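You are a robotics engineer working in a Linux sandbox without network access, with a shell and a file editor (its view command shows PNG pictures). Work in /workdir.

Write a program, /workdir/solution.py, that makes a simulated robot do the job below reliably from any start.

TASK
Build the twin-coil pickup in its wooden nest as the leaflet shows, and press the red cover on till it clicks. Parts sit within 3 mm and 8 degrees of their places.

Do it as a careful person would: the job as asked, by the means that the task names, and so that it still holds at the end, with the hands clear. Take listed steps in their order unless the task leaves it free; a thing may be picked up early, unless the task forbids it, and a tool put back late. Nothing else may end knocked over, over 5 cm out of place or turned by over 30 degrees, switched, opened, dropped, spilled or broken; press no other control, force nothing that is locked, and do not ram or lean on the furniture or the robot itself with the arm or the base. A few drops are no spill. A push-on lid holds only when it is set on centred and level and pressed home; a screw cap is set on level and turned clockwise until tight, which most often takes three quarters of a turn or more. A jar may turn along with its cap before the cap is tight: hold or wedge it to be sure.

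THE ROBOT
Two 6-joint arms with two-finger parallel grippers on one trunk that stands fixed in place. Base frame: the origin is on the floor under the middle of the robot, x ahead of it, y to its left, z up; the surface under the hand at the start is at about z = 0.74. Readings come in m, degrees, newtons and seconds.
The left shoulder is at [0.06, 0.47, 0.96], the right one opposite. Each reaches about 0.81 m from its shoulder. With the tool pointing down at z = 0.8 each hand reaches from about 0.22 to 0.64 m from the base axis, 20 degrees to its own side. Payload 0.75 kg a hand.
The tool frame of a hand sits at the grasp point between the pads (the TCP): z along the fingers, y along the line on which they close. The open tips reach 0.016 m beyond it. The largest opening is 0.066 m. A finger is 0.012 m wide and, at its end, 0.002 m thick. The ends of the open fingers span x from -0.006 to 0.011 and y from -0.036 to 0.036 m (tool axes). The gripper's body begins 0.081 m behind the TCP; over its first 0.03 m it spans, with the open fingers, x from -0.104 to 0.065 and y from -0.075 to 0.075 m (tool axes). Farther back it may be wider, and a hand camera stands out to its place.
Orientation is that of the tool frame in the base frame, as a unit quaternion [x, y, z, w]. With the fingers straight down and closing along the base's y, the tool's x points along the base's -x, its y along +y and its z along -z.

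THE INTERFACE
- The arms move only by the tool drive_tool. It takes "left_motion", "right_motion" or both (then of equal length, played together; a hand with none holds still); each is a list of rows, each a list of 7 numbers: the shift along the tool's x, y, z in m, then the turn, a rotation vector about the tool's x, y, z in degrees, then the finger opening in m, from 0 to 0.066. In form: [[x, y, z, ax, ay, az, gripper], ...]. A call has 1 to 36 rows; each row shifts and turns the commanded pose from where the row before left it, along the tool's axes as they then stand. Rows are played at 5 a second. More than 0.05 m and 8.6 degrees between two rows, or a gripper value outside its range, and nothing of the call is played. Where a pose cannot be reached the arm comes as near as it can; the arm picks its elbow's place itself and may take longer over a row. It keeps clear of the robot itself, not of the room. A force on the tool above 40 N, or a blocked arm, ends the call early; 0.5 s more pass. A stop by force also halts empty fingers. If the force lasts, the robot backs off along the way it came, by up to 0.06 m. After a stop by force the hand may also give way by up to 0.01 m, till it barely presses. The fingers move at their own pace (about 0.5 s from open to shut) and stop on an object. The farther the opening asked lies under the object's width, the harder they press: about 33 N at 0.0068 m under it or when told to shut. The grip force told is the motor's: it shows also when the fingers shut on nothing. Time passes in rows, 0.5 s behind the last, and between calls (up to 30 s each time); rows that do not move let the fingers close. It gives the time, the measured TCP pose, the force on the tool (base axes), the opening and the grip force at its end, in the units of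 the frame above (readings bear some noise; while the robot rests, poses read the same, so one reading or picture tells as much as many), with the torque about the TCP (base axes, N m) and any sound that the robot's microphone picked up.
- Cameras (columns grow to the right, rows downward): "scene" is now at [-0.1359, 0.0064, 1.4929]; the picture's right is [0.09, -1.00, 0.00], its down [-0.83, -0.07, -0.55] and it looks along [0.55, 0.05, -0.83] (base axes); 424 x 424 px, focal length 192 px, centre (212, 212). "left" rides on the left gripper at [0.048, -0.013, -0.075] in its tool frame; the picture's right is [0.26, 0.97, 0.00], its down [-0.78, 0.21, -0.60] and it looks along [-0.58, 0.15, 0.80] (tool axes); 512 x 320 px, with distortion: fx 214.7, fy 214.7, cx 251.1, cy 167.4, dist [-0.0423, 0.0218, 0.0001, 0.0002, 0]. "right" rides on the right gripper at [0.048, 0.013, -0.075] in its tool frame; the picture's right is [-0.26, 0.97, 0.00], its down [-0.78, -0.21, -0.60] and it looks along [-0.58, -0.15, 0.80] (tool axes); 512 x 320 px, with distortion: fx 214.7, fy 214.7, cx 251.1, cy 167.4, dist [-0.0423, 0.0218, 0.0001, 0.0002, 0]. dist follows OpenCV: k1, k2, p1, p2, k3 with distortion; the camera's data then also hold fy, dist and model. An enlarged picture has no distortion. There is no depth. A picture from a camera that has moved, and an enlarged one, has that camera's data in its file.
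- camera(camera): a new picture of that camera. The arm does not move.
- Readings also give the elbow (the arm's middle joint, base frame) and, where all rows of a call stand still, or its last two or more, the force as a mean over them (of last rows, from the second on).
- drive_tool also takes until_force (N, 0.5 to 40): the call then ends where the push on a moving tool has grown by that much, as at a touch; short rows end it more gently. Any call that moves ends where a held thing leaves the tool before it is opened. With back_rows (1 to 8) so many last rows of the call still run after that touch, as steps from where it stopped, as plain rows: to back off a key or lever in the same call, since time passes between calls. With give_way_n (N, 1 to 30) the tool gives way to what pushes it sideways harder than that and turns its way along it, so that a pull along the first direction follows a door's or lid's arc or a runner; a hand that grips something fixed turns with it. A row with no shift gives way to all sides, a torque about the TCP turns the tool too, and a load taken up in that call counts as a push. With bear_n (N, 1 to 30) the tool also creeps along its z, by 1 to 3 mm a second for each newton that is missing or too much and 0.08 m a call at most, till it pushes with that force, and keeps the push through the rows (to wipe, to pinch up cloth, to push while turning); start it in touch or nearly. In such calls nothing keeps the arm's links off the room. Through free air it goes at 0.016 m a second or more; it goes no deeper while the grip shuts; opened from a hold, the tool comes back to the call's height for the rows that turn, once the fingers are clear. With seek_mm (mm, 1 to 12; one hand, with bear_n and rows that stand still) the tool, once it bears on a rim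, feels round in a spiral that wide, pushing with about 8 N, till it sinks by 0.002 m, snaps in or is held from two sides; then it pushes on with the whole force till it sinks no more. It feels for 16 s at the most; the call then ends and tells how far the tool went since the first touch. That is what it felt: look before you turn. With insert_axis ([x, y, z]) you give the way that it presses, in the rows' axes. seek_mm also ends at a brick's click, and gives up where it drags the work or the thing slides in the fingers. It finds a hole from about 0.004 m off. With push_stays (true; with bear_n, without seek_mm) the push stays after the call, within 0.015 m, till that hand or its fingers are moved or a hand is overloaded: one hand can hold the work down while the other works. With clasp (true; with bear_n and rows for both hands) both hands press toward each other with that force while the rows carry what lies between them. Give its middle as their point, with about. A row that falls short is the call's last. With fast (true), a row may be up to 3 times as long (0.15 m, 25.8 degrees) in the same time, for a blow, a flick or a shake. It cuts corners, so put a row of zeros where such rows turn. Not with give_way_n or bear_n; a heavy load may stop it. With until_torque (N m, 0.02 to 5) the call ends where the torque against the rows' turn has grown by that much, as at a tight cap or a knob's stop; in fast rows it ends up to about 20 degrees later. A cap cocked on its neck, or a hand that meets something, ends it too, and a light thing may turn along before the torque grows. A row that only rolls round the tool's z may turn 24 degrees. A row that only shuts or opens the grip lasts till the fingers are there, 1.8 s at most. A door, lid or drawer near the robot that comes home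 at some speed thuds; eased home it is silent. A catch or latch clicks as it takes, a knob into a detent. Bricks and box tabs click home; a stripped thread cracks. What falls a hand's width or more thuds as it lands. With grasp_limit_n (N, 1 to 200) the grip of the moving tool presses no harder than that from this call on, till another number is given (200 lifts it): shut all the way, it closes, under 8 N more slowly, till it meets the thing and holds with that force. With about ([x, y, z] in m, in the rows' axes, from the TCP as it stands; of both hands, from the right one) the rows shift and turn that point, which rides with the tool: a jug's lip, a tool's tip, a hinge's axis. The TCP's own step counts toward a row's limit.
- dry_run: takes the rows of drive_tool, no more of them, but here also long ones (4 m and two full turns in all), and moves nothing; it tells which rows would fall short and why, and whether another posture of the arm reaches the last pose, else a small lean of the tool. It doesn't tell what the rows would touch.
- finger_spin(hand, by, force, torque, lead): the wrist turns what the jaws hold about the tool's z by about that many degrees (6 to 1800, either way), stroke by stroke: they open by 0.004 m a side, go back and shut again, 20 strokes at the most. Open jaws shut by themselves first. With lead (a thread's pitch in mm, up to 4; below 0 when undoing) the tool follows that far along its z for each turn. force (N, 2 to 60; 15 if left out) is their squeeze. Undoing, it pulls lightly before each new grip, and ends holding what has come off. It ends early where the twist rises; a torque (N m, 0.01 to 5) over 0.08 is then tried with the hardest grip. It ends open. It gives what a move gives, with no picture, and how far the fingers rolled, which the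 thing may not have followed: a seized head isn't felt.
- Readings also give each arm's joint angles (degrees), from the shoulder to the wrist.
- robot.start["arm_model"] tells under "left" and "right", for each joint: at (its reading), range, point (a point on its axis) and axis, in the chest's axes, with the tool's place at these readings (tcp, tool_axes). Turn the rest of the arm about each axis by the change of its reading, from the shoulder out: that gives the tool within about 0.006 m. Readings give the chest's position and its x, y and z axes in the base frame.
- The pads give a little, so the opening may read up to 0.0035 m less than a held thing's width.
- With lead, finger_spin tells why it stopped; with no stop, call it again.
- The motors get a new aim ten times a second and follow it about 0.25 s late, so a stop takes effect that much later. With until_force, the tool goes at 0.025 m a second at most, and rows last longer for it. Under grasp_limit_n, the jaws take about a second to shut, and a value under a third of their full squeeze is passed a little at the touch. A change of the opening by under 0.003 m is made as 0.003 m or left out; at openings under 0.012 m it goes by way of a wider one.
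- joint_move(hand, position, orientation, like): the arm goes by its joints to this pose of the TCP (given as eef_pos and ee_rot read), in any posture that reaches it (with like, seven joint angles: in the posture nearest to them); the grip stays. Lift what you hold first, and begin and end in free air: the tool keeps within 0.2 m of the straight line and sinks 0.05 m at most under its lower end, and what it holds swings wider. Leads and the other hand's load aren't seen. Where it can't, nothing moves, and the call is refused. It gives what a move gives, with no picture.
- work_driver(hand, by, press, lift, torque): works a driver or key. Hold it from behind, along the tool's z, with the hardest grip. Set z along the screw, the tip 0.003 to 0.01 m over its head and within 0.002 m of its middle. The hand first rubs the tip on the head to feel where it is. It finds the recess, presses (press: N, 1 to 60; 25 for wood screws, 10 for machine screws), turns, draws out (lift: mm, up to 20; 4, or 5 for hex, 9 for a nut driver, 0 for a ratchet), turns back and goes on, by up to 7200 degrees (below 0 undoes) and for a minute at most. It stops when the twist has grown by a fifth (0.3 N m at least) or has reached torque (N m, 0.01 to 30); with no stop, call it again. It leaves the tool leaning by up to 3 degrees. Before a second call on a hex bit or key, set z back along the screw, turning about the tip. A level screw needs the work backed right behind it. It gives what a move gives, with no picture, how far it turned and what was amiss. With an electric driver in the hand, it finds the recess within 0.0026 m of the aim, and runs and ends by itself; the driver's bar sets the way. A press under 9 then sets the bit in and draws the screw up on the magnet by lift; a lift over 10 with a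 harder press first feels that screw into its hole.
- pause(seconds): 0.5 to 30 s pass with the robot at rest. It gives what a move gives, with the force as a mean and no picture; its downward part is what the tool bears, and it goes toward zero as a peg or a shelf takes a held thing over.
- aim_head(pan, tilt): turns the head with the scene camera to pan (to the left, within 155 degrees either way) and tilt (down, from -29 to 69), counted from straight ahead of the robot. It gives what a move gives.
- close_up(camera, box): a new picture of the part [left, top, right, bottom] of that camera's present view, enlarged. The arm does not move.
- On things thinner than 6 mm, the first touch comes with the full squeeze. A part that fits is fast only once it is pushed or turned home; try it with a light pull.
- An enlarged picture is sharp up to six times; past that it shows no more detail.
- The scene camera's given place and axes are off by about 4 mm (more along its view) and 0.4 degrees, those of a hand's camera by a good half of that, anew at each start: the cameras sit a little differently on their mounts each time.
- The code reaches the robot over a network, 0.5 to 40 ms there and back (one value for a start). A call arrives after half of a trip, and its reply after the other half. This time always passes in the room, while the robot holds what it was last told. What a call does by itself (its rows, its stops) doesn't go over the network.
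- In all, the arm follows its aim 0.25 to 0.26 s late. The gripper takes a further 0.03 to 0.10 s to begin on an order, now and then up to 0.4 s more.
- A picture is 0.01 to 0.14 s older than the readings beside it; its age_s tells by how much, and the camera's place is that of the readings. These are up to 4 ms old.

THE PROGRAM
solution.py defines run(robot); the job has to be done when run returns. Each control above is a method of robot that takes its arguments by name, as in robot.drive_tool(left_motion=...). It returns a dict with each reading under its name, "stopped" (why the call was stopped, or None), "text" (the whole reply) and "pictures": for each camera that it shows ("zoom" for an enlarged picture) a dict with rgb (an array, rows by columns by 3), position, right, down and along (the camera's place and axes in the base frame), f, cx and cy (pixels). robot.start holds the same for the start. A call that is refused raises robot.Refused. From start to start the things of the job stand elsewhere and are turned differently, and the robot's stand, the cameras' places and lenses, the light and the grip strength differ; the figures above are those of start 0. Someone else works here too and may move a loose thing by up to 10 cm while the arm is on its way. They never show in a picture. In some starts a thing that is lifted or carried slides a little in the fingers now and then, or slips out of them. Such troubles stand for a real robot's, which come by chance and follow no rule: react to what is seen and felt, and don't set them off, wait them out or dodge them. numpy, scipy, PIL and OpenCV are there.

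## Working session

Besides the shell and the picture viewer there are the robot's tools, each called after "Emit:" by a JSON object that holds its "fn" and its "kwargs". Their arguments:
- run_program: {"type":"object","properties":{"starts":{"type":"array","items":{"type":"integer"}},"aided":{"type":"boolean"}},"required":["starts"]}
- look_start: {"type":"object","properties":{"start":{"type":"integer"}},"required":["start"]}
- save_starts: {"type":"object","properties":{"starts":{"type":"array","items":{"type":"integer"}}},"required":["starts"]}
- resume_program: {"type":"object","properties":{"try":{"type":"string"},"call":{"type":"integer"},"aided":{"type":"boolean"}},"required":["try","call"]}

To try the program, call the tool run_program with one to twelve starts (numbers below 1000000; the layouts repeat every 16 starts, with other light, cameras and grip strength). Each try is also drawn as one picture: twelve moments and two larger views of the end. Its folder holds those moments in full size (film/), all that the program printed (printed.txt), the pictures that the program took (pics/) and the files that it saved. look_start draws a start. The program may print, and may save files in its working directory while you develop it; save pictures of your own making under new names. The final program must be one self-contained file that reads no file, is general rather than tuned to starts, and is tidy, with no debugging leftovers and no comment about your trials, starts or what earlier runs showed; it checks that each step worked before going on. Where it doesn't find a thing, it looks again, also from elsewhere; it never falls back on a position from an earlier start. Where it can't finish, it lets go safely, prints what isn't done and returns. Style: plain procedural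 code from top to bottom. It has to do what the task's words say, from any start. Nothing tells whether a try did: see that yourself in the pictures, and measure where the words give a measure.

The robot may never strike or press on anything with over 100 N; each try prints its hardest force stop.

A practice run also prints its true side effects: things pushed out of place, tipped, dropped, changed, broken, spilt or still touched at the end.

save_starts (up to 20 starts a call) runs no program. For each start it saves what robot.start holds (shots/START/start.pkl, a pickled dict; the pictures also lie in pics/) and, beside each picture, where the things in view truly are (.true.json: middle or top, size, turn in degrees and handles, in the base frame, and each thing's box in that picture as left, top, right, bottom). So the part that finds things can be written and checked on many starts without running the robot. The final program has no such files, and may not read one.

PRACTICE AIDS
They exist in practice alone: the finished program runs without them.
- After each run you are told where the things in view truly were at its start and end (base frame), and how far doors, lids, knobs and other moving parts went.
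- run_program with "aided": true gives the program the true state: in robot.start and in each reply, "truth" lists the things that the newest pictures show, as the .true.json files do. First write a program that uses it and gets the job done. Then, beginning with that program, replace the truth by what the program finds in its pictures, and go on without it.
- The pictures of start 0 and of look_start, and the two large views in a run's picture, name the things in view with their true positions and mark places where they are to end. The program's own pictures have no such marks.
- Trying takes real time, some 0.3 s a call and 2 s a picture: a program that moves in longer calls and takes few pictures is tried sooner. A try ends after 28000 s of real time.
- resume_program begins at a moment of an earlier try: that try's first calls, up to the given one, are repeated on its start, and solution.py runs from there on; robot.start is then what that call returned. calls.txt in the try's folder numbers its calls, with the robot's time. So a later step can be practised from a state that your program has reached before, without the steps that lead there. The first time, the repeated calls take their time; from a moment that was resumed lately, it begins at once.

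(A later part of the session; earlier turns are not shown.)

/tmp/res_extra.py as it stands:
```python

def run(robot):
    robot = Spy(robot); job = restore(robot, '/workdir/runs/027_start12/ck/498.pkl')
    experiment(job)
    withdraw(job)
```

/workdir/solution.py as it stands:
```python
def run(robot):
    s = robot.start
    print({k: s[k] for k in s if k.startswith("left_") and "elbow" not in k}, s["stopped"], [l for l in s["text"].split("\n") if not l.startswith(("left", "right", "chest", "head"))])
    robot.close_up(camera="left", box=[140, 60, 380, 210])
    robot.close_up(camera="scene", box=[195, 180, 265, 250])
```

```bash
cd /workdir && ls && wc -l src/* && cat src/h_work.py
```

```text
build.py
dev
final_035.py
mont.py
pics
runs
shots
solution.py
src
src_027
src_032
src_033
src_034
src_035
start0
  121 src/a_geom.py
  132 src/b_shapes.py
  172 src/c_move.py
  178 src/d_fit.py
  188 src/e_find.py
  265 src/f_look.py
  222 src/g_plan.py
  454 src/h_work.py
 1732 total


# ---------------------------------------------------------------- keeping track of the loose parts
# A find's worth says how well it is borne out. A mirage is a find that the hand's camera did not confirm.

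SURE = 0.75
IN_NEST = 2.0  # the worth of a part that was measured on its seat
ROUNDS = [(0.17, -0.12), (0.03, -0.12), (-0.13, -0.12), (0, 0), (0.22, 0.05), (0.08, 0.12), (-0.1, 0.12), (-0.17, 0)]


def twins(things, thing):
    return [t for t in things if t["kind"] == thing["kind"] and np.linalg.norm(middle(t) - middle(thing)) < 9 * MM]


def forget(job, *things):
    job["things"] = [t for t in job["things"] if all(t is not thing for thing in things)]


def missing(job, kind):
    """How many parts of this kind are neither built in nor known to lie about."""
    return len(SEATS[kind]) - sum(t["kind"] == kind for t in job["things"] + job["built"])


def note_things(job, view):
    """Adds the loose parts that a view shows. Where there are too many of a kind, the doubtful ones go."""
    found = detect(tinted(job, view), job["nest"], fixed_solids(job))
    trace("survey", view, solids_of(found), np.eye(4))
    for thing in found:
        if all(t["worth"] < thing["worth"] for t in twins(job["things"] + job["mirages"], thing)):
            forget(job, *twins(job["things"], thing))
            job["things"].append(thing)
    for thing in sorted(job["things"], key=lambda t: t["worth"]):
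        if thing["worth"] < SURE and missing(job, thing["kind"]) < 0:
            log("dropped doubtful", thing["kind"], middle(thing) / MM, thing["worth"])
            forget(job, thing)


def survey(job):
    """Looks over the whole kit with the scene camera. Of what was known, it keeps only what is hidden from there."""
    for arm in job["arms"].values():
        park(arm)
    known, job["things"] = job["things"], []
    for x, y in lattice([-0.12, 0.17], [-0.08, 0.07]):
        note_things(job, scene_view(job, apply(job["nest"], lattice([x - 0.18, x + 0.18], [y - 0.1, y + 0.1], [0]))))
    screens, eye = planes_of(all_solids(job)), job["scene pose"][:3, 3]
    for thing in known:
        unseen = hidden(middle(thing)[None], eye, screens, 0)[0]
        if unseen and missing(job, thing["kind"]) > 0 and not twins(job["things"], thing):
            job["things"].append(thing)
    log("survey", [(t["kind"][:3], np.round(middle(t) / MM).astype(int).tolist(), round(float(t["worth"]), 2)) for t in job["things"]])


def look_down(job, point):
    """Notes what a hand's camera shows from as nearly over a point as it can get."""
    hand = "left" if point[1] > 0 else "right"
    arm = call_up(job, hand)
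    inward = unit(np.array([0.06, 0.47 * SIDE[hand], point[2]]) - point)
    for back in np.arange(0, 0.3, 0.03):
        poses = viewpoints(arm, point + back * inward, 0.19)
        if poses:
            arm["opening"] = OPEN
            travel(job, arm, min(poses, key=lambda T: posture_cost(arm, T)), 0.03)
            note_things(job, hand_view(arm))
            return


def search_by_hand(job, done):
    """Looks behind the cover and then over the rest of the mat, until done tells that it is enough."""
    spots = [middle(t) + [0.03, 0, 0] for t in job["things"] if t["kind"] == "cover"]
    for spot in spots + [apply(job["nest"], (x, y, 0)) for x, y in ROUNDS]:
        if done():
            return
        look_down(job, spot)
        log("by hand", spot / MM, len(job["things"]))


def surroundings(kind, pose, margin):
    return (apply(pose, part_points(kind))[:, None] + lattice([-margin, margin], [-margin, margin], [0])).reshape(-1, 3)


# ---------------------------------------------------------------- picking

def hover(job, arm, tool):
    """Goes to where the hand is clear above a pose, even if it arrives a little off."""
    height = max(0, overlap(job, widen(height_map(job), 5 * MM), apply(tool, hand_points(arm["opening"]))))
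    return travel(job, arm, shift(z=max(height + 11 * MM, 18 * MM)) @ tool)


def check_thing(job, arm, thing):
    """Measures a loose part with the hand's camera. Tells whether it is there."""
    kind, screens = thing["kind"], all_solids(job, thing)
    view = hand_view(arm, surroundings(kind, thing["pose"], 0.02))
    flat = kind == "pole" or thing["worth"] == IN_NEST or (tilt_of(thing["pose"]) < DEG and kind != "base")
    spread = FLAT * [1, 1, 1.5, 1, 1, 0.01 if kind == "pole" and upright(thing) else 1] if flat else TILTED
    pose, share = measure(view, kind, thing["pose"], spread, 6 * MM, screens, (-0.06, 0, 0.06))
    trace("check_" + kind, view, [(SHAPES[kind], np.eye(4))], pose, share, screens, prior=thing["pose"])
    log("check", kind, share, tw(inverse(thing["pose"]) @ pose))
    thing["pose"] = pose
    return share > 0.5


def grip(job, arm, plan, goal):
    """Lowers the open fingers round a part, anew if they go too deep, and shuts them. Tells whether they hold it."""
    hold = plan["hold"]
    short = lower(arm, goal, TIP)
    for _ in range(2):
        if short < -1.6 * MM and hover(job, arm, goal):
            short = lower(arm, goal, TIP)
    before = miss(arm, goal, TIP)  # DEBUG
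    if short < 2.5 * MM:
        set_fingers(arm, 0)
    log("grip", short / MM, "width", arm["width"] / MM, before[:3] / MM, miss(arm, goal, TIP) / SMALL)
    least, most = max(hold["width"] - 4.5 * MM, 0.3 * hold["width"]), hold["width"] + (6 if hold["rough"] else 3) * MM
    if short >= 2.5 * MM or not least < arm["width"] < most:
        set_fingers(arm, plan["opening"])
        return False
    off = to_twist(shift(*-TIP) @ inverse(tool_pose(arm)) @ goal @ shift(*TIP)) * [1, 0, 1, 0, 1, 0]
    pose = shift(*TIP) @ to_pose(off) @ shift(*-TIP) @ inverse(hold["tool"])
    arm["held"] = {"kind": plan["thing"]["kind"], "pose": pose, "width": arm["width"],
                   "from": goal @ inverse(hold["tool"])}
    return True


def pick(job, arm, plan):
    """Takes the plan's part, unless it lies otherwise than planned. Tells whether the hand now holds it."""
    thing, doubted = plan["thing"], dict(plan["thing"])
    arm["opening"] = plan["opening"]
    expected = thing["pose"] @ plan["aspect"] @ plan["hold"]["tool"]
    if hover(job, arm, expected):
        if not check_thing(job, arm, thing):
            forget(job, thing)
            job["mirages"].append(dict(doubted, worth=min(doubted["worth"] + 0.1, SURE)))
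            survey(job)
        else:
            goal = thing["pose"] @ plan["aspect"] @ plan["hold"]["tool"]
            if np.abs(to_twist(inverse(expected) @ goal) / SMALL).max() < 4 and grip(job, arm, plan, goal):
                forget(job, thing)
                return True
    arm["failed"].append(expected)
    return False


def holds(arm):
    return arm["width"] > max(0.5 * arm["held"]["width"], arm["held"]["width"] - 8 * MM)


def let_go(arm, extra):
    set_fingers(arm, min(OPEN, arm["held"]["width"] + extra + 2 * MM))
    arm["held"] = None
    rise(arm, 0.035)


def put_down(job, arm, target):
    """Sets the held part down loose."""
    held = arm["held"]
    goal = target @ inverse(held["pose"])
    if travel(job, arm, shift(z=0.014) @ goal):
        lower(arm, shift(z=-MM) @ goal, TIP)
    kept = holds(arm)
    log("put down", kept, miss(arm, goal, TIP) / SMALL, arm["width"] / MM)
    trace("aside_" + held["kind"], hand_view(arm, surroundings(held["kind"], target, 0.02)), [(SHAPES[held["kind"]], held["pose"])], tool_pose(arm))
    let_go(arm, 0.012)
    if kept:
        job["things"].append({"kind": held["kind"], "pose": target, "worth": 1.0})
    else:
        survey(job)


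def touch(job, arm, tool):
    """Sets the shut fingertips down at this pose. Tells whether they got there."""
    arm["opening"] = 0
    return travel(job, arm, shift(z=0.014) @ tool) and np.isfinite(lower(arm, shift(z=-0.02) @ tool, TIP))


def drag(job, arm, plan):
    """Slides a part over the mat with the fingertips, and looks where it went."""
    if touch(job, arm, plan["tool"]):
        start = arm["command"]
        drive(arm, [backward(arm["hand"], shift(*part * plan["way"]) @ start) for part in np.linspace(0, 1, 14)])
    log("dragged", miss(arm, shift(*plan["way"]) @ plan["tool"], TIP) / SMALL)
    rise(arm, 0.035)
    forget(job, plan["thing"])
    survey(job)


# ---------------------------------------------------------------- fitting the parts together

IN_HAND = np.array([2 * MM, 0.5 * MM, 1 * MM, 0.02, 0.06, 0.02])
IN_SEAT = np.array([1 * MM, 1 * MM, 0.4 * MM, 0.003, 0.003, 0.015])
ON_SEAT = np.array([3 * MM, 3 * MM, 4 * MM, 0.04, 0.08, 0.06])
TAKERS = {"base": "nest", "magnet": "base", "coil": "base", "pole": "coil", "cover": "nest"}
ENTERED = {"base": 2.6, "magnet": 3.5, "coil": 9.5, "pole": 10, "cover": 9}  # a part is in when fewer mm above its seat
SEATED = {"base": 2, "magnet": 2, "coil": 2, "pole": 4, "cover": 0.6}  # and it is home when fewer than these
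ON_RIM = 2.6  # a cover that stands more mm above its seat rides on the base's rim
PECKS = [(0, 0), (0, 0), (0, 0), (0, 0.8), (0, -0.8), (0.9, 0), (-0.9, 0), (0, 0)]  # mm beside the aim, try after try


def check_held(arm, view):
    """Measures how the part sits in the fingers."""
    held = arm["held"]
    pinch = shift(*apply(inverse(held["pose"]), TIP))
    group = [(SHAPES[held["kind"]], inverse(pinch))]
    expected = view["tool"] @ held["pose"] @ pinch
    pose, share, _ = locate(view, group, expected, IN_HAND, 3 * MM)
    for slide in (0, 4, 8) if share < 0.7 else ():
        other = locate(view, group, expected @ shift(z=-slide * MM), 3 * IN_HAND, 8 * MM)
        if other[1] > share + 0.1:
            pose, share, _ = other
    trace("held_" + held["kind"], view, group, pose, share, prior=expected)
    log("held", share, tw(inverse(expected) @ pose))
    if share > 0.4:
        held["pose"] = inverse(view["tool"]) @ pose @ inverse(pinch)


def seat_shift(job, view, kind, pose):
    """How the thing that takes a part at this pose stands, against where it should."""
    stack = [{"kind": "nest", "pose": job["nest"]}] + job["built"]
    taker = min([t for t in stack if t["kind"] == TAKERS[kind]], key=lambda t: distance(t["pose"], pose))
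    group = [(SHAPES[taker["kind"]], np.eye(4))]
    screens = solids_of([t for t in stack if t is not taker]) + [(SHAPES[kind], pose)]
    seen, share, _ = locate(view, group, taker["pose"], IN_SEAT, 2 * MM, screens=screens)
    trace("seat_" + taker["kind"], view, group, seen, share, screens, prior=taker["pose"])
    log("seat", taker["kind"], share, tw(inverse(taker["pose"]) @ seen))
    return seen @ inverse(taker["pose"]) if share > 0.4 else np.eye(4)


def insert(job, arm, seat):
    """Lowers the held part into its seat, lifting it and looking again if it catches. Tells whether it went in."""
    held, kind = arm["held"], arm["held"]["kind"]
    above = shift(z=DEPTHS[kind] + (18 if kind == "cover" else 12) * MM) @ seat
    attempt = -1  # DEBUG
    for x, y in PECKS:
        attempt += 1  # DEBUG
        if not travel(job, arm, above @ inverse(held["pose"])) or not holds(arm):
            return False
        view = hand_view(arm, np.vstack([surroundings(kind, seat, 0.02), surroundings(kind, above, 0)]))
        check_held(arm, view)
        target = seat_shift(job, view, kind, view["tool"] @ held["pose"]) @ seat @ shift(x * MM, y * MM)
        foot, to_tool = held["pose"][:3, 3], inverse(held["pose"])
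        goal = target @ to_tool
        stop = min(hand_stop(job, widen(height_map(job), MM), goal, arm["width"]), DEPTHS[kind] / 2)
        if kind == "magnet":  # it dips one end into the slot, and slides that up to the slot's end
            lower(arm, target @ shift(2 * MM, 0, 2.3 * MM) @ to_tool, foot)
            goal = target @ shift(x=-1.2 * MM) @ to_tool
            nudge(arm, miss(arm, goal, foot) * [1, 1, 0, 0, 0, 0], foot)
        short = stop + lower(arm, shift(z=stop) @ goal, foot)
        log("insert", kind, attempt, "short", short / MM, "stop", stop / MM, "width", arm["width"] / MM)
        trace("down_" + kind, hand_view(arm, surroundings(kind, target, 0.02)), [(SHAPES[kind], held["pose"])], tool_pose(arm))
        if short < ENTERED[kind] * MM:
            return True
    return False


def shines(view, pose, seat):
    """Whether a pole's top is brighter than the coil round its seat; an empty hole is darker."""
    top, ring = apply(pose, arc(0, 0, 21.2, 2)[:, :3]), apply(seat, arc(0, 0, 14, 8)[:, :3])
    bright = np.median(sample(view["colour"], project(view, np.array([top, ring]))[0])[..., 0], axis=1)
    return bright[0] > 1.3 * bright[1]


def check_seat(job, arm, kind, seat):
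    """Measures a part against the thing that takes it, from two sides. Returns its pose, or None if it is not there."""
    group, screens, prior = [(SHAPES[kind], np.eye(4))], fixed_solids(job), np.diag(ON_SEAT ** -2)
    depth, slope = DEPTHS[kind], DEPTHS[kind] / (max(SIZES[kind][0], 72) * MM)
    starts = [seat, seat @ shift(z=depth)] + [seat @ shift(z=depth / 2) @ turn(1, s * slope) for s in (1, -1)]
    above, weight, pull = tool_pose(arm), prior, np.zeros(6)
    arm["opening"] = OPEN
    for step in (0.0, 0.02) if kind == "pole" else (0.02, -0.025):
        follow(arm, straight(arm, tool_pose(arm), shift(z=0.01) @ above @ shift(y=step * SIDE[arm["hand"]])), rest=2)
        view = hand_view(arm, surroundings(kind, seat, 0.02))
        view["pose"] = inverse(seat_shift(job, view, kind, seat)) @ view["pose"]
        guesses = starts + [search(view, group, start, 4 * MM, screens=screens, keep=1)[0] for start in starts]
        fits = [fit(view, group, seat, ON_SEAT, guess, screens) for guess in guesses]
        fits = [f for f in fits if f[1] > 0.5 and (kind != "pole" or shines(view, f[0], seat))]
        trace("none_" + kind, view, group, seat, 0, screens, prior=seat) if not fits else 0
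        if fits:
            pose, _, information = best_fit(fits)
            share = _  # DEBUG
            trace("after_" + kind, view, group, pose, share, screens, prior=seat)
            log("after", kind, share, tw(inverse(seat) @ pose))
            weight, pull = weight + information, pull + (information + prior) @ to_twist(inverse(seat) @ pose)
            if kind == "pole":
                break
    return seat @ to_pose(np.linalg.solve(weight, pull)) if pull.any() else None


def proudness(kind, pose, seat):
    """How far, in mm, the higher end of a part stands above its seat."""
    half = SIZES[kind][0] / 2 * MM
    return np.inf if pose is None else apply(inverse(seat) @ pose, [(-half, 0, 0), (half, 0, 0)])[:, 2].max() / MM


def clicked(arm):
    return "snap" in arm["heard"] or "click" in arm["heard"]


def close_cover(job, arm, pose, seat):
    """Rubs the cover off the base's rim if it rides there, and presses it till it clicks. Returns its pose then."""
    for spot in lattice([0, 0, 0, -38, 38], [0], [SIZES["cover"][2]]) * MM:
        height = proudness("cover", pose, seat)
        if clicked(arm) or height > ENTERED["cover"]:
            break
        touching = touch(job, arm, fingertip_pose(arm, apply(pose, spot)))
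        if touching and height > ON_RIM:
            log("rub")
            rub(arm)
        elif touching:
            for force in (10, 18, 26):
                log("press", force, clicked(arm))
                if clicked(arm) or not bear_down(arm, force):
                    break
        rise(arm, 0.035)
        pose = check_seat(job, arm, "cover", seat)
        log("SEATED cover", proudness("cover", pose, seat), pose is not None and tw(inverse(seat) @ pose))
    return seat if clicked(arm) else pose


def note_seat(job, kind, pose, seat):
    """Counts a part as built in or as loose. Under a coil that is off its seat, the magnet has to be set anew too."""
    if proudness(kind, pose, seat) < SEATED[kind]:
        job["built"].append({"kind": kind, "pose": seat})
        return
    for part in job["built"] if kind == "coil" else []:
        if part["kind"] == "magnet" and distance(part["pose"], seat) < 0.01:
            job["built"] = [t for t in job["built"] if t is not part]
            job["things"].append(dict(part, worth=IN_NEST))
    if pose is None:
        survey(job)
    else:
        job["things"].append({"kind": kind, "pose": pose, "worth": IN_NEST})


def check_others(job, arm, parts):
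    """Looks whether those of these built parts that show have stayed in their seats."""
    view = hand_view(arm, surroundings("cover", job["nest"] @ SEATS["cover"][0], 0.01))
    for part in parts:
        kind, seat, rest = part["kind"], part["pose"], [t for t in job["built"] if t is not part]
        group, screens = [(SHAPES[kind], np.eye(4))], all_solids(dict(job, built=rest))
        shown = len(visible_edges(view, group, seat, screens)) > 50
        log("other", kind, locate(view, group, seat, IN_SEAT, 2 * MM, screens=screens)[1], len(visible_edges(view, group, seat, screens))) if shown else 0
        if shown and locate(view, group, seat, IN_SEAT, 2 * MM, screens=screens)[1] < 0.5:
            job["built"] = rest
            note_seat(job, kind, check_seat(job, arm, kind, seat), seat)
            return


def fit_part(job, arm, plan):
    """Brings the held part to its seat and sees whether it sits there."""
    kind, seat = plan["thing"]["kind"], job["nest"] @ plan["seat"]
    others = [t for t in job["built"] if t["kind"] in ("magnet", "coil")]
    arm["heard"] = ""
    if not insert(job, arm, plan["target"] @ turn(1, -3 * DEG * (kind == "magnet"))) and holds(arm):
        arm["failed"].append(plan["target"] @ plan["hold"]["tool"])
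        put_down(job, arm, arm["held"]["from"])
        return
    near = np.linalg.norm((tool_pose(arm) @ arm["held"]["pose"] - seat)[:2, 3]) < 0.02
    let_go(arm, RELEASE)
    if not near:
        survey(job)
        return
    pose = check_seat(job, arm, kind, seat)
    log("SEATED", kind, proudness(kind, pose, seat), pose is not None and tw(inverse(seat) @ pose))
    if kind == "cover":
        pose = close_cover(job, arm, pose, seat)
    note_seat(job, kind, pose, seat)
    if others and kind != "cover" and proudness(kind, pose, seat) < SEATED[kind]:
        check_others(job, arm, others)


# ---------------------------------------------------------------- the whole job

def empty_seats(job, kind):
    filled = [t["pose"] for t in job["built"] if t["kind"] == kind]
    return [seat for seat in SEATS[kind] if all(distance(job["nest"] @ seat, T) > 3 * MM for T in filled)]


def work_on(job, kind):
    """Makes one move toward fitting a part of this kind, or else looks about. Tells whether there was a move."""
    seats = empty_seats(job, kind)
    checkpoint(job)
    plan = make_plan(job, kind, seats)
    if not plan:
        survey(job)
        search_by_hand(job, lambda: make_plan(job, kind, seats))
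        return False
    arm = call_up(job, plan["hand"])
    log("PLAN", plan["thing"]["kind"], np.round(middle(plan["thing"]) / MM), plan["hand"], plan["hold"]["tag"], "cost", plan["cost"], "aside" if plan["seat"] is None else plan["seat"][:2, 3] / MM) if "way" not in plan else 0
    if "way" in plan:
        drag(job, arm, plan)
    elif pick(job, arm, plan):
        if plan["seat"] is None:
            put_down(job, arm, plan["target"])
        else:
            fit_part(job, arm, plan)
    return True


def prepare(job):
    """Finds the kit and its parts and learns the arms' errors. Returns what is amiss, or None."""
    for arm in job["arms"].values():
        park(arm)
    if not find_kit(job):
        return "the nest was not found"
    log("nest", tw(job["nest"]))
    survey(job)
    for hand in SIDE:
        if not any(calibrate(job, call_up(job, hand), away) for away in (0.215, 0.24)):
            return f"the {hand} hand's camera could not make out the kit"
    search_by_hand(job, lambda: all(missing(job, kind) <= 0 for kind in SEATS))
    return None


def build(job):
    """Takes the leaflet's steps in their order. Returns what is amiss, or None."""
    moves, fruitless = {kind: 2 * len(seats) + 14 for kind, seats in SEATS.items()}, 0
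    while True:
        kind = next((kind for kind in SEATS if empty_seats(job, kind)), None)
        if kind is None:
            return None
        if fruitless == 3:
            return f"no {kind} was found that could be grasped"
        if moves[kind] == 0:
            return f"a {kind} could not be fitted"
        moves[kind] -= 1
        fruitless = 0 if work_on(job, kind) else fruitless + 1


def withdraw(job):
    """Sets down whatever is still held and takes the hands away."""
    for arm in job["arms"].values():
        with suppress(job["robot"].Refused):
            if arm["held"]:
                put_down(job, arm, arm["held"]["from"])
            park(arm)


def run(robot):
    robot = Spy(robot)  # DEBUG
    arms = {hand: new_arm(robot, hand) for hand in SIDE}
    job = {"robot": robot, "arms": arms, "things": [], "mirages": [], "built": []}
    try:
        amiss = prepare(job) or build(job)
    except robot.Refused as refusal:
        amiss = f"the robot refused a call ({refusal})"
    except (ValueError, cv2.error) as error:
        amiss = f"a measurement could not be worked out ({error})"
    withdraw(job)
    if amiss:
        built = [t["kind"] for t in job["built"]]
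        counts = {kind: len(seats) - built.count(kind) for kind, seats in SEATS.items()}
        left = [f"{count} x {kind}" for kind, count in counts.items() if count]
        print(f"Not done, because {amiss}. Still to fit: {', '.join(left)}.")
    else:
        print("The pickup is built and its cover is pressed home.")
```

```bash
cd /workdir && cat dev/res.py && cat build.py && cat dev/sum.py && ls dev && diff -r src src_035 | head -150
```

```text
import sys,subprocess
run,call=sys.argv[1:3]
open('/tmp/res_extra.py','w').write(f'''
def run(robot):
    robot = Spy(robot); job = restore(robot, '/workdir/runs/{run}/ck/{call}.pkl')
    {sys.argv[3] if len(sys.argv)>3 else "print(build(job))"}
    withdraw(job)
''')
subprocess.run(['python3','/workdir/build.py']+sys.argv[4:]+['/tmp/res_extra.py'])
import glob,sys,re
src=''.join(open(f).read() for f in sorted(glob.glob('/workdir/src/*.py')))
if len(sys.argv)>1 and sys.argv[1]=='final':
    src=''.join(l for l in src.splitlines(True) if not re.match(r'\s*(log|trace|checkpoint)\(',l) and '# DEBUG' not in l)
    src=src.rstrip()+'\n'
else:
    src+=open('/workdir/dev/dbg.py').read()
    for f in sys.argv[1:]: src+=open(f).read()
open('/workdir/solution.py','w').write(src);compile(src,'s','exec');print(len(src.splitlines()),'lines')
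import sys,glob,re
num=lambda s:[float(x) for x in re.findall(r'-?\d+\.?\d*(?:e[-+]\d+)?|inf',s)]
for d in sorted(glob.glob(f'/workdir/runs/{sys.argv[1]}*'),key=lambda d:(d.split('_')[0],int(d.split('start')[1].split('_')[0]))):
    L=[re.sub(r' +',' ',l.strip()).replace('[ ','[') for l in open(d+'/out.txt')];o=[];pk={};ns=0;plan=''
    for l in L:
        if '] ' not in l: continue
        h,b=l.split('] ',1);h=h[1:].split()[0];n=num(b);w=b.split();bad=False
        if w[0]=='PLAN':
            if plan: o.append('unfinished '+plan)
            plan=h+' '+b;bad='aside' in b or n[9]>6
        elif w[0]=='insert': pk[w[1]]=pk.get(w[1],'')+w[2];plan=''
        elif w[0]=='put': plan='';bad='False' in b
        elif w[0]=='SEATED': bad=abs(n[0])>{'pole':2.2,'cover':5.2}.get(w[1],1.2)
        elif w[0]=='check': bad=n[0]<.7 or max(map(abs,n[1:]))>3.5
        elif w[0]=='held': bad=n[0]<.7 or max(map(abs,n[1:]))>3
        elif w[0] in('seat','after'): bad=0<n[0]<.6
        elif w[0]=='grip': bad=n[0]>1 or max(map(abs,n[2:5]))>2.5
        elif w[0]=='survey': ns+=1;bad=ns>1 or b.count('(')!=14;b=f"survey {b.count('(')} min worth {min(n[3::4] or [0])}"
        elif w[0]=='calibrated': bad=n[0]<6 or n[1]<6;b=b[:24]
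        elif w[0] in('REPLY','by','joint_move'): bad='heard: snap' not in b
        elif w[0]=='rub': pk['press']=pk.get('press','')+'r'
        elif w[0]=='press': pk['press']=pk.get('press','')+w[-1][0]
        elif w[0] not in('step','CHECKPOINT','nest','pressed'): bad=True
        if bad: o.append(h+' '+b[:125])
    print('==',d.split('/')[-1],L[-1].split(']')[0][1:],' '.join(f'{k[:3]}:{v}' for k,v in pk.items()),open(d+'/printed.txt').read()[-300:].strip())
    for x in o[:int(sys.argv[2]) if len(sys.argv)>2 else 16]: print('  ',x[:140])
K.pkl
base.py
dbg.py
dims.py
fmask.py
items.pkl
items2.pkl
kin.py
lay.pkl
lay0.png
lay1.png
lint.py
meas.py
o.sh
off.py
plansim.py
pm.py
refit.py
replay.py
res.py
show.py
steps.py
sum.py
things.pkl
diff -r src/h_work.py src_035/h_work.py
7d6
< IN_NEST = 2.0  # the worth of a part that was measured on its seat
93c92
<     flat = kind == "pole" or thing["worth"] == IN_NEST or (tilt_of(thing["pose"]) < DEG and kind != "base")
---
>     flat = kind == "pole" or thing["worth"] > 1 or (tilt_of(thing["pose"]) < DEG and kind != "base")
315,344c314
<     return seat if clicked(arm) else pose
< 
< 
< def note_seat(job, kind, pose, seat):
<     """Counts a part as built in or as loose. Under a coil that is off its seat, the magnet has to be set anew too."""
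<     if proudness(kind, pose, seat) < SEATED[kind]:
<         job["built"].append({"kind": kind, "pose": seat})
<         return
<     for part in job["built"] if kind == "coil" else []:
<         if part["kind"] == "magnet" and distance(part["pose"], seat) < 0.01:
<             job["built"] = [t for t in job["built"] if t is not part]
<             job["things"].append(dict(part, worth=IN_NEST))
<     if pose is None:
<         survey(job)
<     else:
<         job["things"].append({"kind": kind, "pose": pose, "worth": IN_NEST})
< 
< 
< def check_others(job, arm, parts):
<     """Looks whether those of these built parts that show have stayed in their seats."""
<     view = hand_view(arm, surroundings("cover", job["nest"] @ SEATS["cover"][0], 0.01))
<     for part in parts:
<         kind, seat, rest = part["kind"], part["pose"], [t for t in job["built"] if t is not part]
<         group, screens = [(SHAPES[kind], np.eye(4))], all_solids(dict(job, built=rest))
<         shown = len(visible_edges(view, group, seat, screens)) > 50
<         log("other", kind, locate(view, group, seat, IN_SEAT, 2 * MM, screens=screens)[1], len(visible_edges(view, group, seat, screens))) if shown else 0
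<         if shown and locate(view, group, seat, IN_SEAT, 2 * MM, screens=screens)[1] < 0.5:
<             job["built"] = rest
<             note_seat(job, kind, check_seat(job, arm, kind, seat), seat)
<             return
---
>     return pose
350d319
<     others = [t for t in job["built"] if t["kind"] in ("magnet", "coil")]
358,361c327
<     if not near:
<         survey(job)
<         return
<     pose = check_seat(job, arm, kind, seat)
---
>     pose = check_seat(job, arm, kind, seat) if near else None
365,368c331,336
<     note_seat(job, kind, pose, seat)
<     if others and kind != "cover" and proudness(kind, pose, seat) < SEATED[kind]:
<         check_others(job, arm, others)
< 
---
>     if proudness(kind, pose, seat) < SEATED[kind] or (kind == "cover" and clicked(arm)):
>         job["built"].append({"kind": kind, "pose": seat})
>     elif pose is None:
>         survey(job)
>     else:
>         job["things"].append({"kind": kind, "pose": pose, "worth": 2.0})
370d337
< # ---------------------------------------------------------------- the whole job
377,390c344,365
< def work_on(job, kind):
<     """Makes one move toward fitting a part of this kind, or else looks about. Tells whether there was a move."""
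<     seats = empty_seats(job, kind)
<     checkpoint(job)
<     plan = make_plan(job, kind, seats)
<     if not plan:
<         survey(job)
<         search_by_hand(job, lambda: make_plan(job, kind, seats))
<         return False
<     arm = call_up(job, plan["hand"])
<     log("PLAN", plan["thing"]["kind"], np.round(middle(plan["thing"]) / MM), plan["hand"], plan["hold"]["tag"], "cost", plan["cost"], "aside" if plan["seat"] is None else plan["seat"][:2, 3] / MM) if "way" not in plan else 0
<     if "way" in plan:
<         drag(job, arm, plan)
<     elif pick(job, arm, plan):
---
> def fill_seats(job, kind):
>     """One step of the leaflet. Tells whether it is done."""
>     fruitless = 0
>     for _ in range(2 * len(SEATS[kind]) + 14):
>         seats = empty_seats(job, kind)
>         if not seats or fruitless == 2:
>             break
>         checkpoint(job)
>         plan = make_plan(job, kind, seats)
>         if not plan:
>             fruitless += 1
>             survey(job)
>             search_by_hand(job, lambda: make_plan(job, kind, seats))
>             continue
>         fruitless = 0
>         arm = call_up(job, plan["hand"])
>         if "way" in plan:
>             drag(job, arm, plan)
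>             continue
>         log("PLAN", plan["thing"]["kind"], np.round(middle(plan["thing"]) / MM), plan["hand"], plan["hold"]["tag"], "cost", plan["cost"], "aside" if plan["seat"] is None else plan["seat"][:2, 3] / MM)
>         if not pick(job, arm, plan):
>             continue
395c370
<     return True
---
>     return not empty_seats(job, kind)
415,425c390,393
<     moves, fruitless = {kind: 2 * len(seats) + 14 for kind, seats in SEATS.items()}, 0
<     while True:
<         kind = next((kind for kind in SEATS if empty_seats(job, kind)), None)
<         if kind is None:
<             return None
<         if fruitless == 3:
<             return f"no {kind} was found that could be grasped"
<         if moves[kind] == 0:
<             return f"a {kind} could not be fitted"
<         moves[kind] -= 1
<         fruitless = 0 if work_on(job, kind) else fruitless + 1
---
>     for kind in SEATS:
>         if not fill_seats(job, kind):
>             return f"a {kind} could not be found, grasped or fitted"
>     return None
```

```bash
cd /workdir && cp final_035.py solution.py && cat dev/dbg.py && cat src/c_move.py
```

```text
# ---- debugging aids (development builds only)
import pickle, sys, os, time
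np.set_printoptions(precision=2, suppress=True, linewidth=220)
DBG = {"n": 0, "calls": 0, "t": 0, "truth": None}
def log(*a):
    if "f" not in DBG: DBG["f"] = open("out.txt", "a")
    print(f"[{DBG['calls']} {DBG['t']:.0f}s]", *[round(float(x), 2) if isinstance(x, (float, np.floating)) else x for x in a], file=DBG["f"], flush=True)
def tw(T): return to_twist(T) / np.repeat([MM, DEG], 3)
def trace(tag, view, group, pose, share=0, screens=(), **extra):
    os.makedirs("dbg", exist_ok=True)
    DBG["n"] += 1
    name = f"dbg/{DBG['n']:03d}_{DBG['calls']}_{tag}"
    v = {k: x for k, x in view.items() if k not in ("colour", "maps", "tint", "clear", "rgb")}
    v["png"] = cv2.imencode(".png", view["rgb"].astype(np.uint8))[1]
    names = lambda G: [(next((k for k in SHAPES if SHAPES[k] is f), f), a) for f, a in G]
    pickle.dump(dict(view=v, group=names(group), pose=pose, share=share, screens=names(screens), truth=DBG["truth"], **extra), open(name + ".pkl", "wb"))
class Spy:
    def __init__(s, robot): s.r = robot; s.start = robot.start; s.Refused = robot.Refused
    def __getattr__(s, name):
        def call(**kw):
            r = getattr(s.r, name)(**kw)
            DBG["calls"] += 1
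            DBG["t"] = r.get("time", DBG["t"])
            if r.get("truth") and r.get("pictures"): DBG["truth"] = r["truth"]
            extra = [l for l in r["text"].split("\n") if l.strip() and "joints allow" not in l and not l.startswith(("left_", "right_", "chest", "head", "time", "stops so"))]
            if name not in ("camera", "close_up") and (extra or r["stopped"]): log("REPLY", name, r["stopped"], extra)
            return r
        return call
def checkpoint(job):
    os.makedirs("ck", exist_ok=True)
    j = dict(job, robot=None, arms={h: dict(a, robot=None) for h, a in job["arms"].items()}, start=job["robot"].start)
    pickle.dump(j, open(f"ck/{DBG['calls']}.pkl", "wb")); log("CHECKPOINT")
def restore(robot, path):
    job = pickle.load(open(path, "rb")); robot.start = job.pop("start"); job["robot"] = robot
    for a in job["arms"].values(): a["robot"] = robot
    job.setdefault("mirages", [])
    DBG["calls"] = int(os.path.basename(path)[:-4])
    return job


# ---------------------------------------------------------------- moving an arm
# An arm is a dict. Its "errors" say how it differs from its readings: six numbers for its stand,
# six for its joints and six for its camera's mount. Each joint sags under its command and trails it.

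LOWEST = np.array([-170, -100, 32, -170, 12, -171]) * DEG
HIGHEST = np.array([170, 66.5, 170, 170, 122, 171]) * DEG
SPARE = np.array([3, 2.5, 8, 3, 6, 3]) * DEG
SAG = np.array([0, 0.6, 0, 0.15, 0.2, 0]) * DEG
LAG = np.array([0.15, 1.15, 0.4, 0, 0.1, 0]) * DEG
STIFFNESS = np.array([43, 195, 227, 78, 37, 10])  # N m for each radian
SMALL = np.repeat([MM, DEG], 3)  # the units in which shifts and turns are compared
TIP = np.array([3.7, 0, 16]) * MM  # the point between the fingertips


def new_arm(robot, hand):
    arm = {"robot": robot, "hand": hand, "opening": OPEN, "held": None, "errors": np.zeros(18),
           "heard": "", "failed": []}
    take_reading(arm, robot.start)
    arm["command"] = forward(hand, arm["joints"])
    arm["mount"] = inverse(arm["command"]) @ camera_pose(robot.start["pictures"][hand])
    return arm


def camera_pose(picture):
    T = shift(*picture["position"])
    T[:3, :3] = Rotation.from_matrix(np.c_[picture["right"], picture["down"], picture["along"]]).as_matrix()
    return T


def take_reading(arm, reply):
    hand = arm["hand"]
    T = shift(*reply[hand + "_eef_pos"])
    T[:3, :3] = Rotation.from_quat(reply[hand + "_ee_rot"]).as_matrix()
    arm.update(joints=backward(hand, T), width=reply[hand + "_width"])


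def tool_pose(arm, joints=None):
    """Where the tool truly is at these readings."""
    joints = arm["joints"] if joints is None else joints
    return to_pose(arm["errors"][:6]) @ forward(arm["hand"], joints + arm["errors"][6:12])


def joints_for(arm, pose):
    return backward(arm["hand"], inverse(to_pose(arm["errors"][:6])) @ pose, 0.5995) - arm["errors"][6:12]


def room(joints):
    """How far the joint that is nearest to its limit can still go."""
    return min(np.min(joints - LOWEST), np.min(HIGHEST - joints))


def take_stock(arm):
    """After a row that fell short the robot's command is unknown; this sets it to where the hand is."""
    robot, T = arm["robot"], arm["command"]
    with suppress(robot.Refused):
        take_reading(arm, robot.joint_move(hand=arm["hand"], position=T[:3, 3].tolist(),
                                           orientation=Rotation.from_matrix(T[:3, :3]).as_quat().tolist(),
                                           like=np.insert(arm["joints"] / DEG, 2, 0).tolist()))


def drive(arm, commands):
    """Plays a list of commanded joint angles, rounded as the robot does it. Tells whether all of it ran."""
    rows = []
    for q in commands:
        goal = forward(arm["hand"], np.clip(q, LOWEST - SPARE, HIGHEST + SPARE))
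        whole = to_twist(inverse(arm["command"]) @ goal)
        count = 1 + int(max(np.linalg.norm(whole[:3]) / 0.048, np.linalg.norm(whole[3:]) / (8.3 * DEG)))
        for left in range(count, 0, -1):
            step = to_twist(inverse(arm["command"]) @ goal) / left
            row = np.r_[np.round(step[:3], 4), np.round(step[3:] / DEG, 1)]
            arm["command"] = arm["command"] @ to_pose(row * [1, 1, 1, DEG, DEG, DEG])
            rows.append(row.tolist() + [round(float(arm["opening"]), 4)])
    for k in range(0, len(rows), 36):
        reply = arm["robot"].drive_tool(**{arm["hand"] + "_motion": rows[k:k + 36]})
        take_reading(arm, reply)
        arm["heard"] += reply["text"]
        if reply["stopped"] or "out of reach" in reply["text"]:
            arm["command"] = forward(arm["hand"], arm["joints"])
            if "commanded pose is now the measured one" not in reply["text"]:
                take_stock(arm)
            return False
    return True


def follow(arm, path, rest=0):
    """Takes the joints along a path, each led by its lag."""
    way, before, commands = np.zeros(6), arm["joints"], []
    for q in path:
        way = np.where(np.abs(q - before) > 0.05 * DEG, np.sign(q - before), way)
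        commands.append(q - SAG + way * LAG)
        before = q
    return drive(arm, commands + commands[-1:] * rest)


def straight(arm, start, end, stride=0.02):
    """Joint angles along a straight line of the tool."""
    step = to_twist(inverse(start) @ end)
    count = 1 + int(max(np.linalg.norm(step[:3]) / stride, np.linalg.norm(step[3:]) / (6 * DEG)))
    return [joints_for(arm, start @ to_pose(step * (k + 1) / count)) for k in range(count)]


def miss(arm, goal, point):
    """The shift and turn, in the room's axes, that would take a point of the tool to its goal."""
    T = tool_pose(arm)
    return np.r_[apply(goal, point) - apply(T, point), to_twist(goal @ inverse(T))[3:]]


def jacobian(arm, point):
    """How each joint shifts and turns a point of the tool."""
    frames = joint_frames(arm["hand"], arm["joints"] + arm["errors"][6:12])
    axes = [F[:3, 1] if j in (1, 2, 4) else -SIDE[arm["hand"]] * F[:3, 2] for j, F in enumerate(frames[:6])]
    return np.array([np.r_[np.cross(a, apply(frames[-1], point) - F[:3, 3]), a] for a, F in zip(axes, frames)]).T


def nudge(arm, wanted, point):
    """A small shift and turn of a point of the tool. Waist and elbow stick, so shoulder and wrist make it."""
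    weight = 1 / np.array([0.1 * MM, 0.1 * MM, 0.1 * MM, DEG, DEG, 0.2 * DEG])
    step = np.linalg.lstsq(weight[:, None] * jacobian(arm, point) * [0, 1, 0, 1, 1, 1], weight * wanted, rcond=None)[0]
    command = backward(arm["hand"], arm["command"])
    command[1] = max(command[1], arm["joints"][1] - 0.4 * DEG)
    return drive(arm, [command + step] * 2)


def lead(arm):
    """How far the command lies under the tool; it grows when the tool bears on something."""
    return forward(arm["hand"], arm["joints"])[2, 3] - arm["command"][2, 3]


def lower(arm, goal, point):
    """Feels its way straight down to the goal. Returns how far above it the tool came to rest."""
    heights, drops = [-miss(arm, goal, point)[2]], []
    while heights[-1] > 0.8 * MM and len(drops) < 30:
        if len(drops) > 1 and heights[-3] - heights[-1] < 0.25 * sum(drops[-2:]) and lead(arm) > 11 * MM:
            break
        drops.append(min(np.clip(0.4 * heights[-1], 2.5 * MM, 4 * MM), max(0.9 * heights[-1], 1.5 * MM)))
        gain = 0.8 if len(drops) == 1 else 0.5
        wanted = gain * np.clip(miss(arm, goal, point), -3 * SMALL, 3 * SMALL) * [1, 1, 0, 0, 0, 1]
        wanted[2] = -drops[-1]
        moved = nudge(arm, wanted, point)
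        heights.append(-miss(arm, goal, point)[2])
        log("   step", np.round(miss(arm, goal, point) / SMALL, 1), "lead", lead(arm) / MM)
        if not moved:
            return np.inf
    return heights[-1]


def bear_down(arm, force):
    """Presses straight down with the fingertips, which are in touch already, and eases off again."""
    resting = backward(arm["hand"], arm["command"])
    flex = -force * jacobian(arm, TIP)[2] / STIFFNESS
    return drive(arm, [resting + part * flex for part in np.r_[np.linspace(0, 1, 9), 1, 1, 1, 1, np.linspace(1, 0, 6)]])


def rub(arm):
    """Circles the fingertips on what they rest on; farther sideways, because the arm is softer that way."""
    start, waist = arm["command"], joint_frames(arm["hand"], arm["joints"])[0]
    phase = np.linspace(0, 5 * np.pi, 36)
    size = np.minimum(1, np.minimum(phase, phase[::-1]) / 1.5)[:, None] * MM
    offsets = size * np.c_[-4 * np.cos(phase), 8 * np.sin(phase), 0 * phase] @ waist[:3, :3].T
    return drive(arm, [backward(arm["hand"], shift(*offset) @ start) for offset in offsets])


def rise(arm, height):
    here = tool_pose(arm)
    return follow(arm, straight(arm, here, shift(z=height) @ here, 0.01))


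def set_fingers(arm, opening):
    arm["opening"] = opening
    return drive(arm, [backward(arm["hand"], arm["command"])])
```

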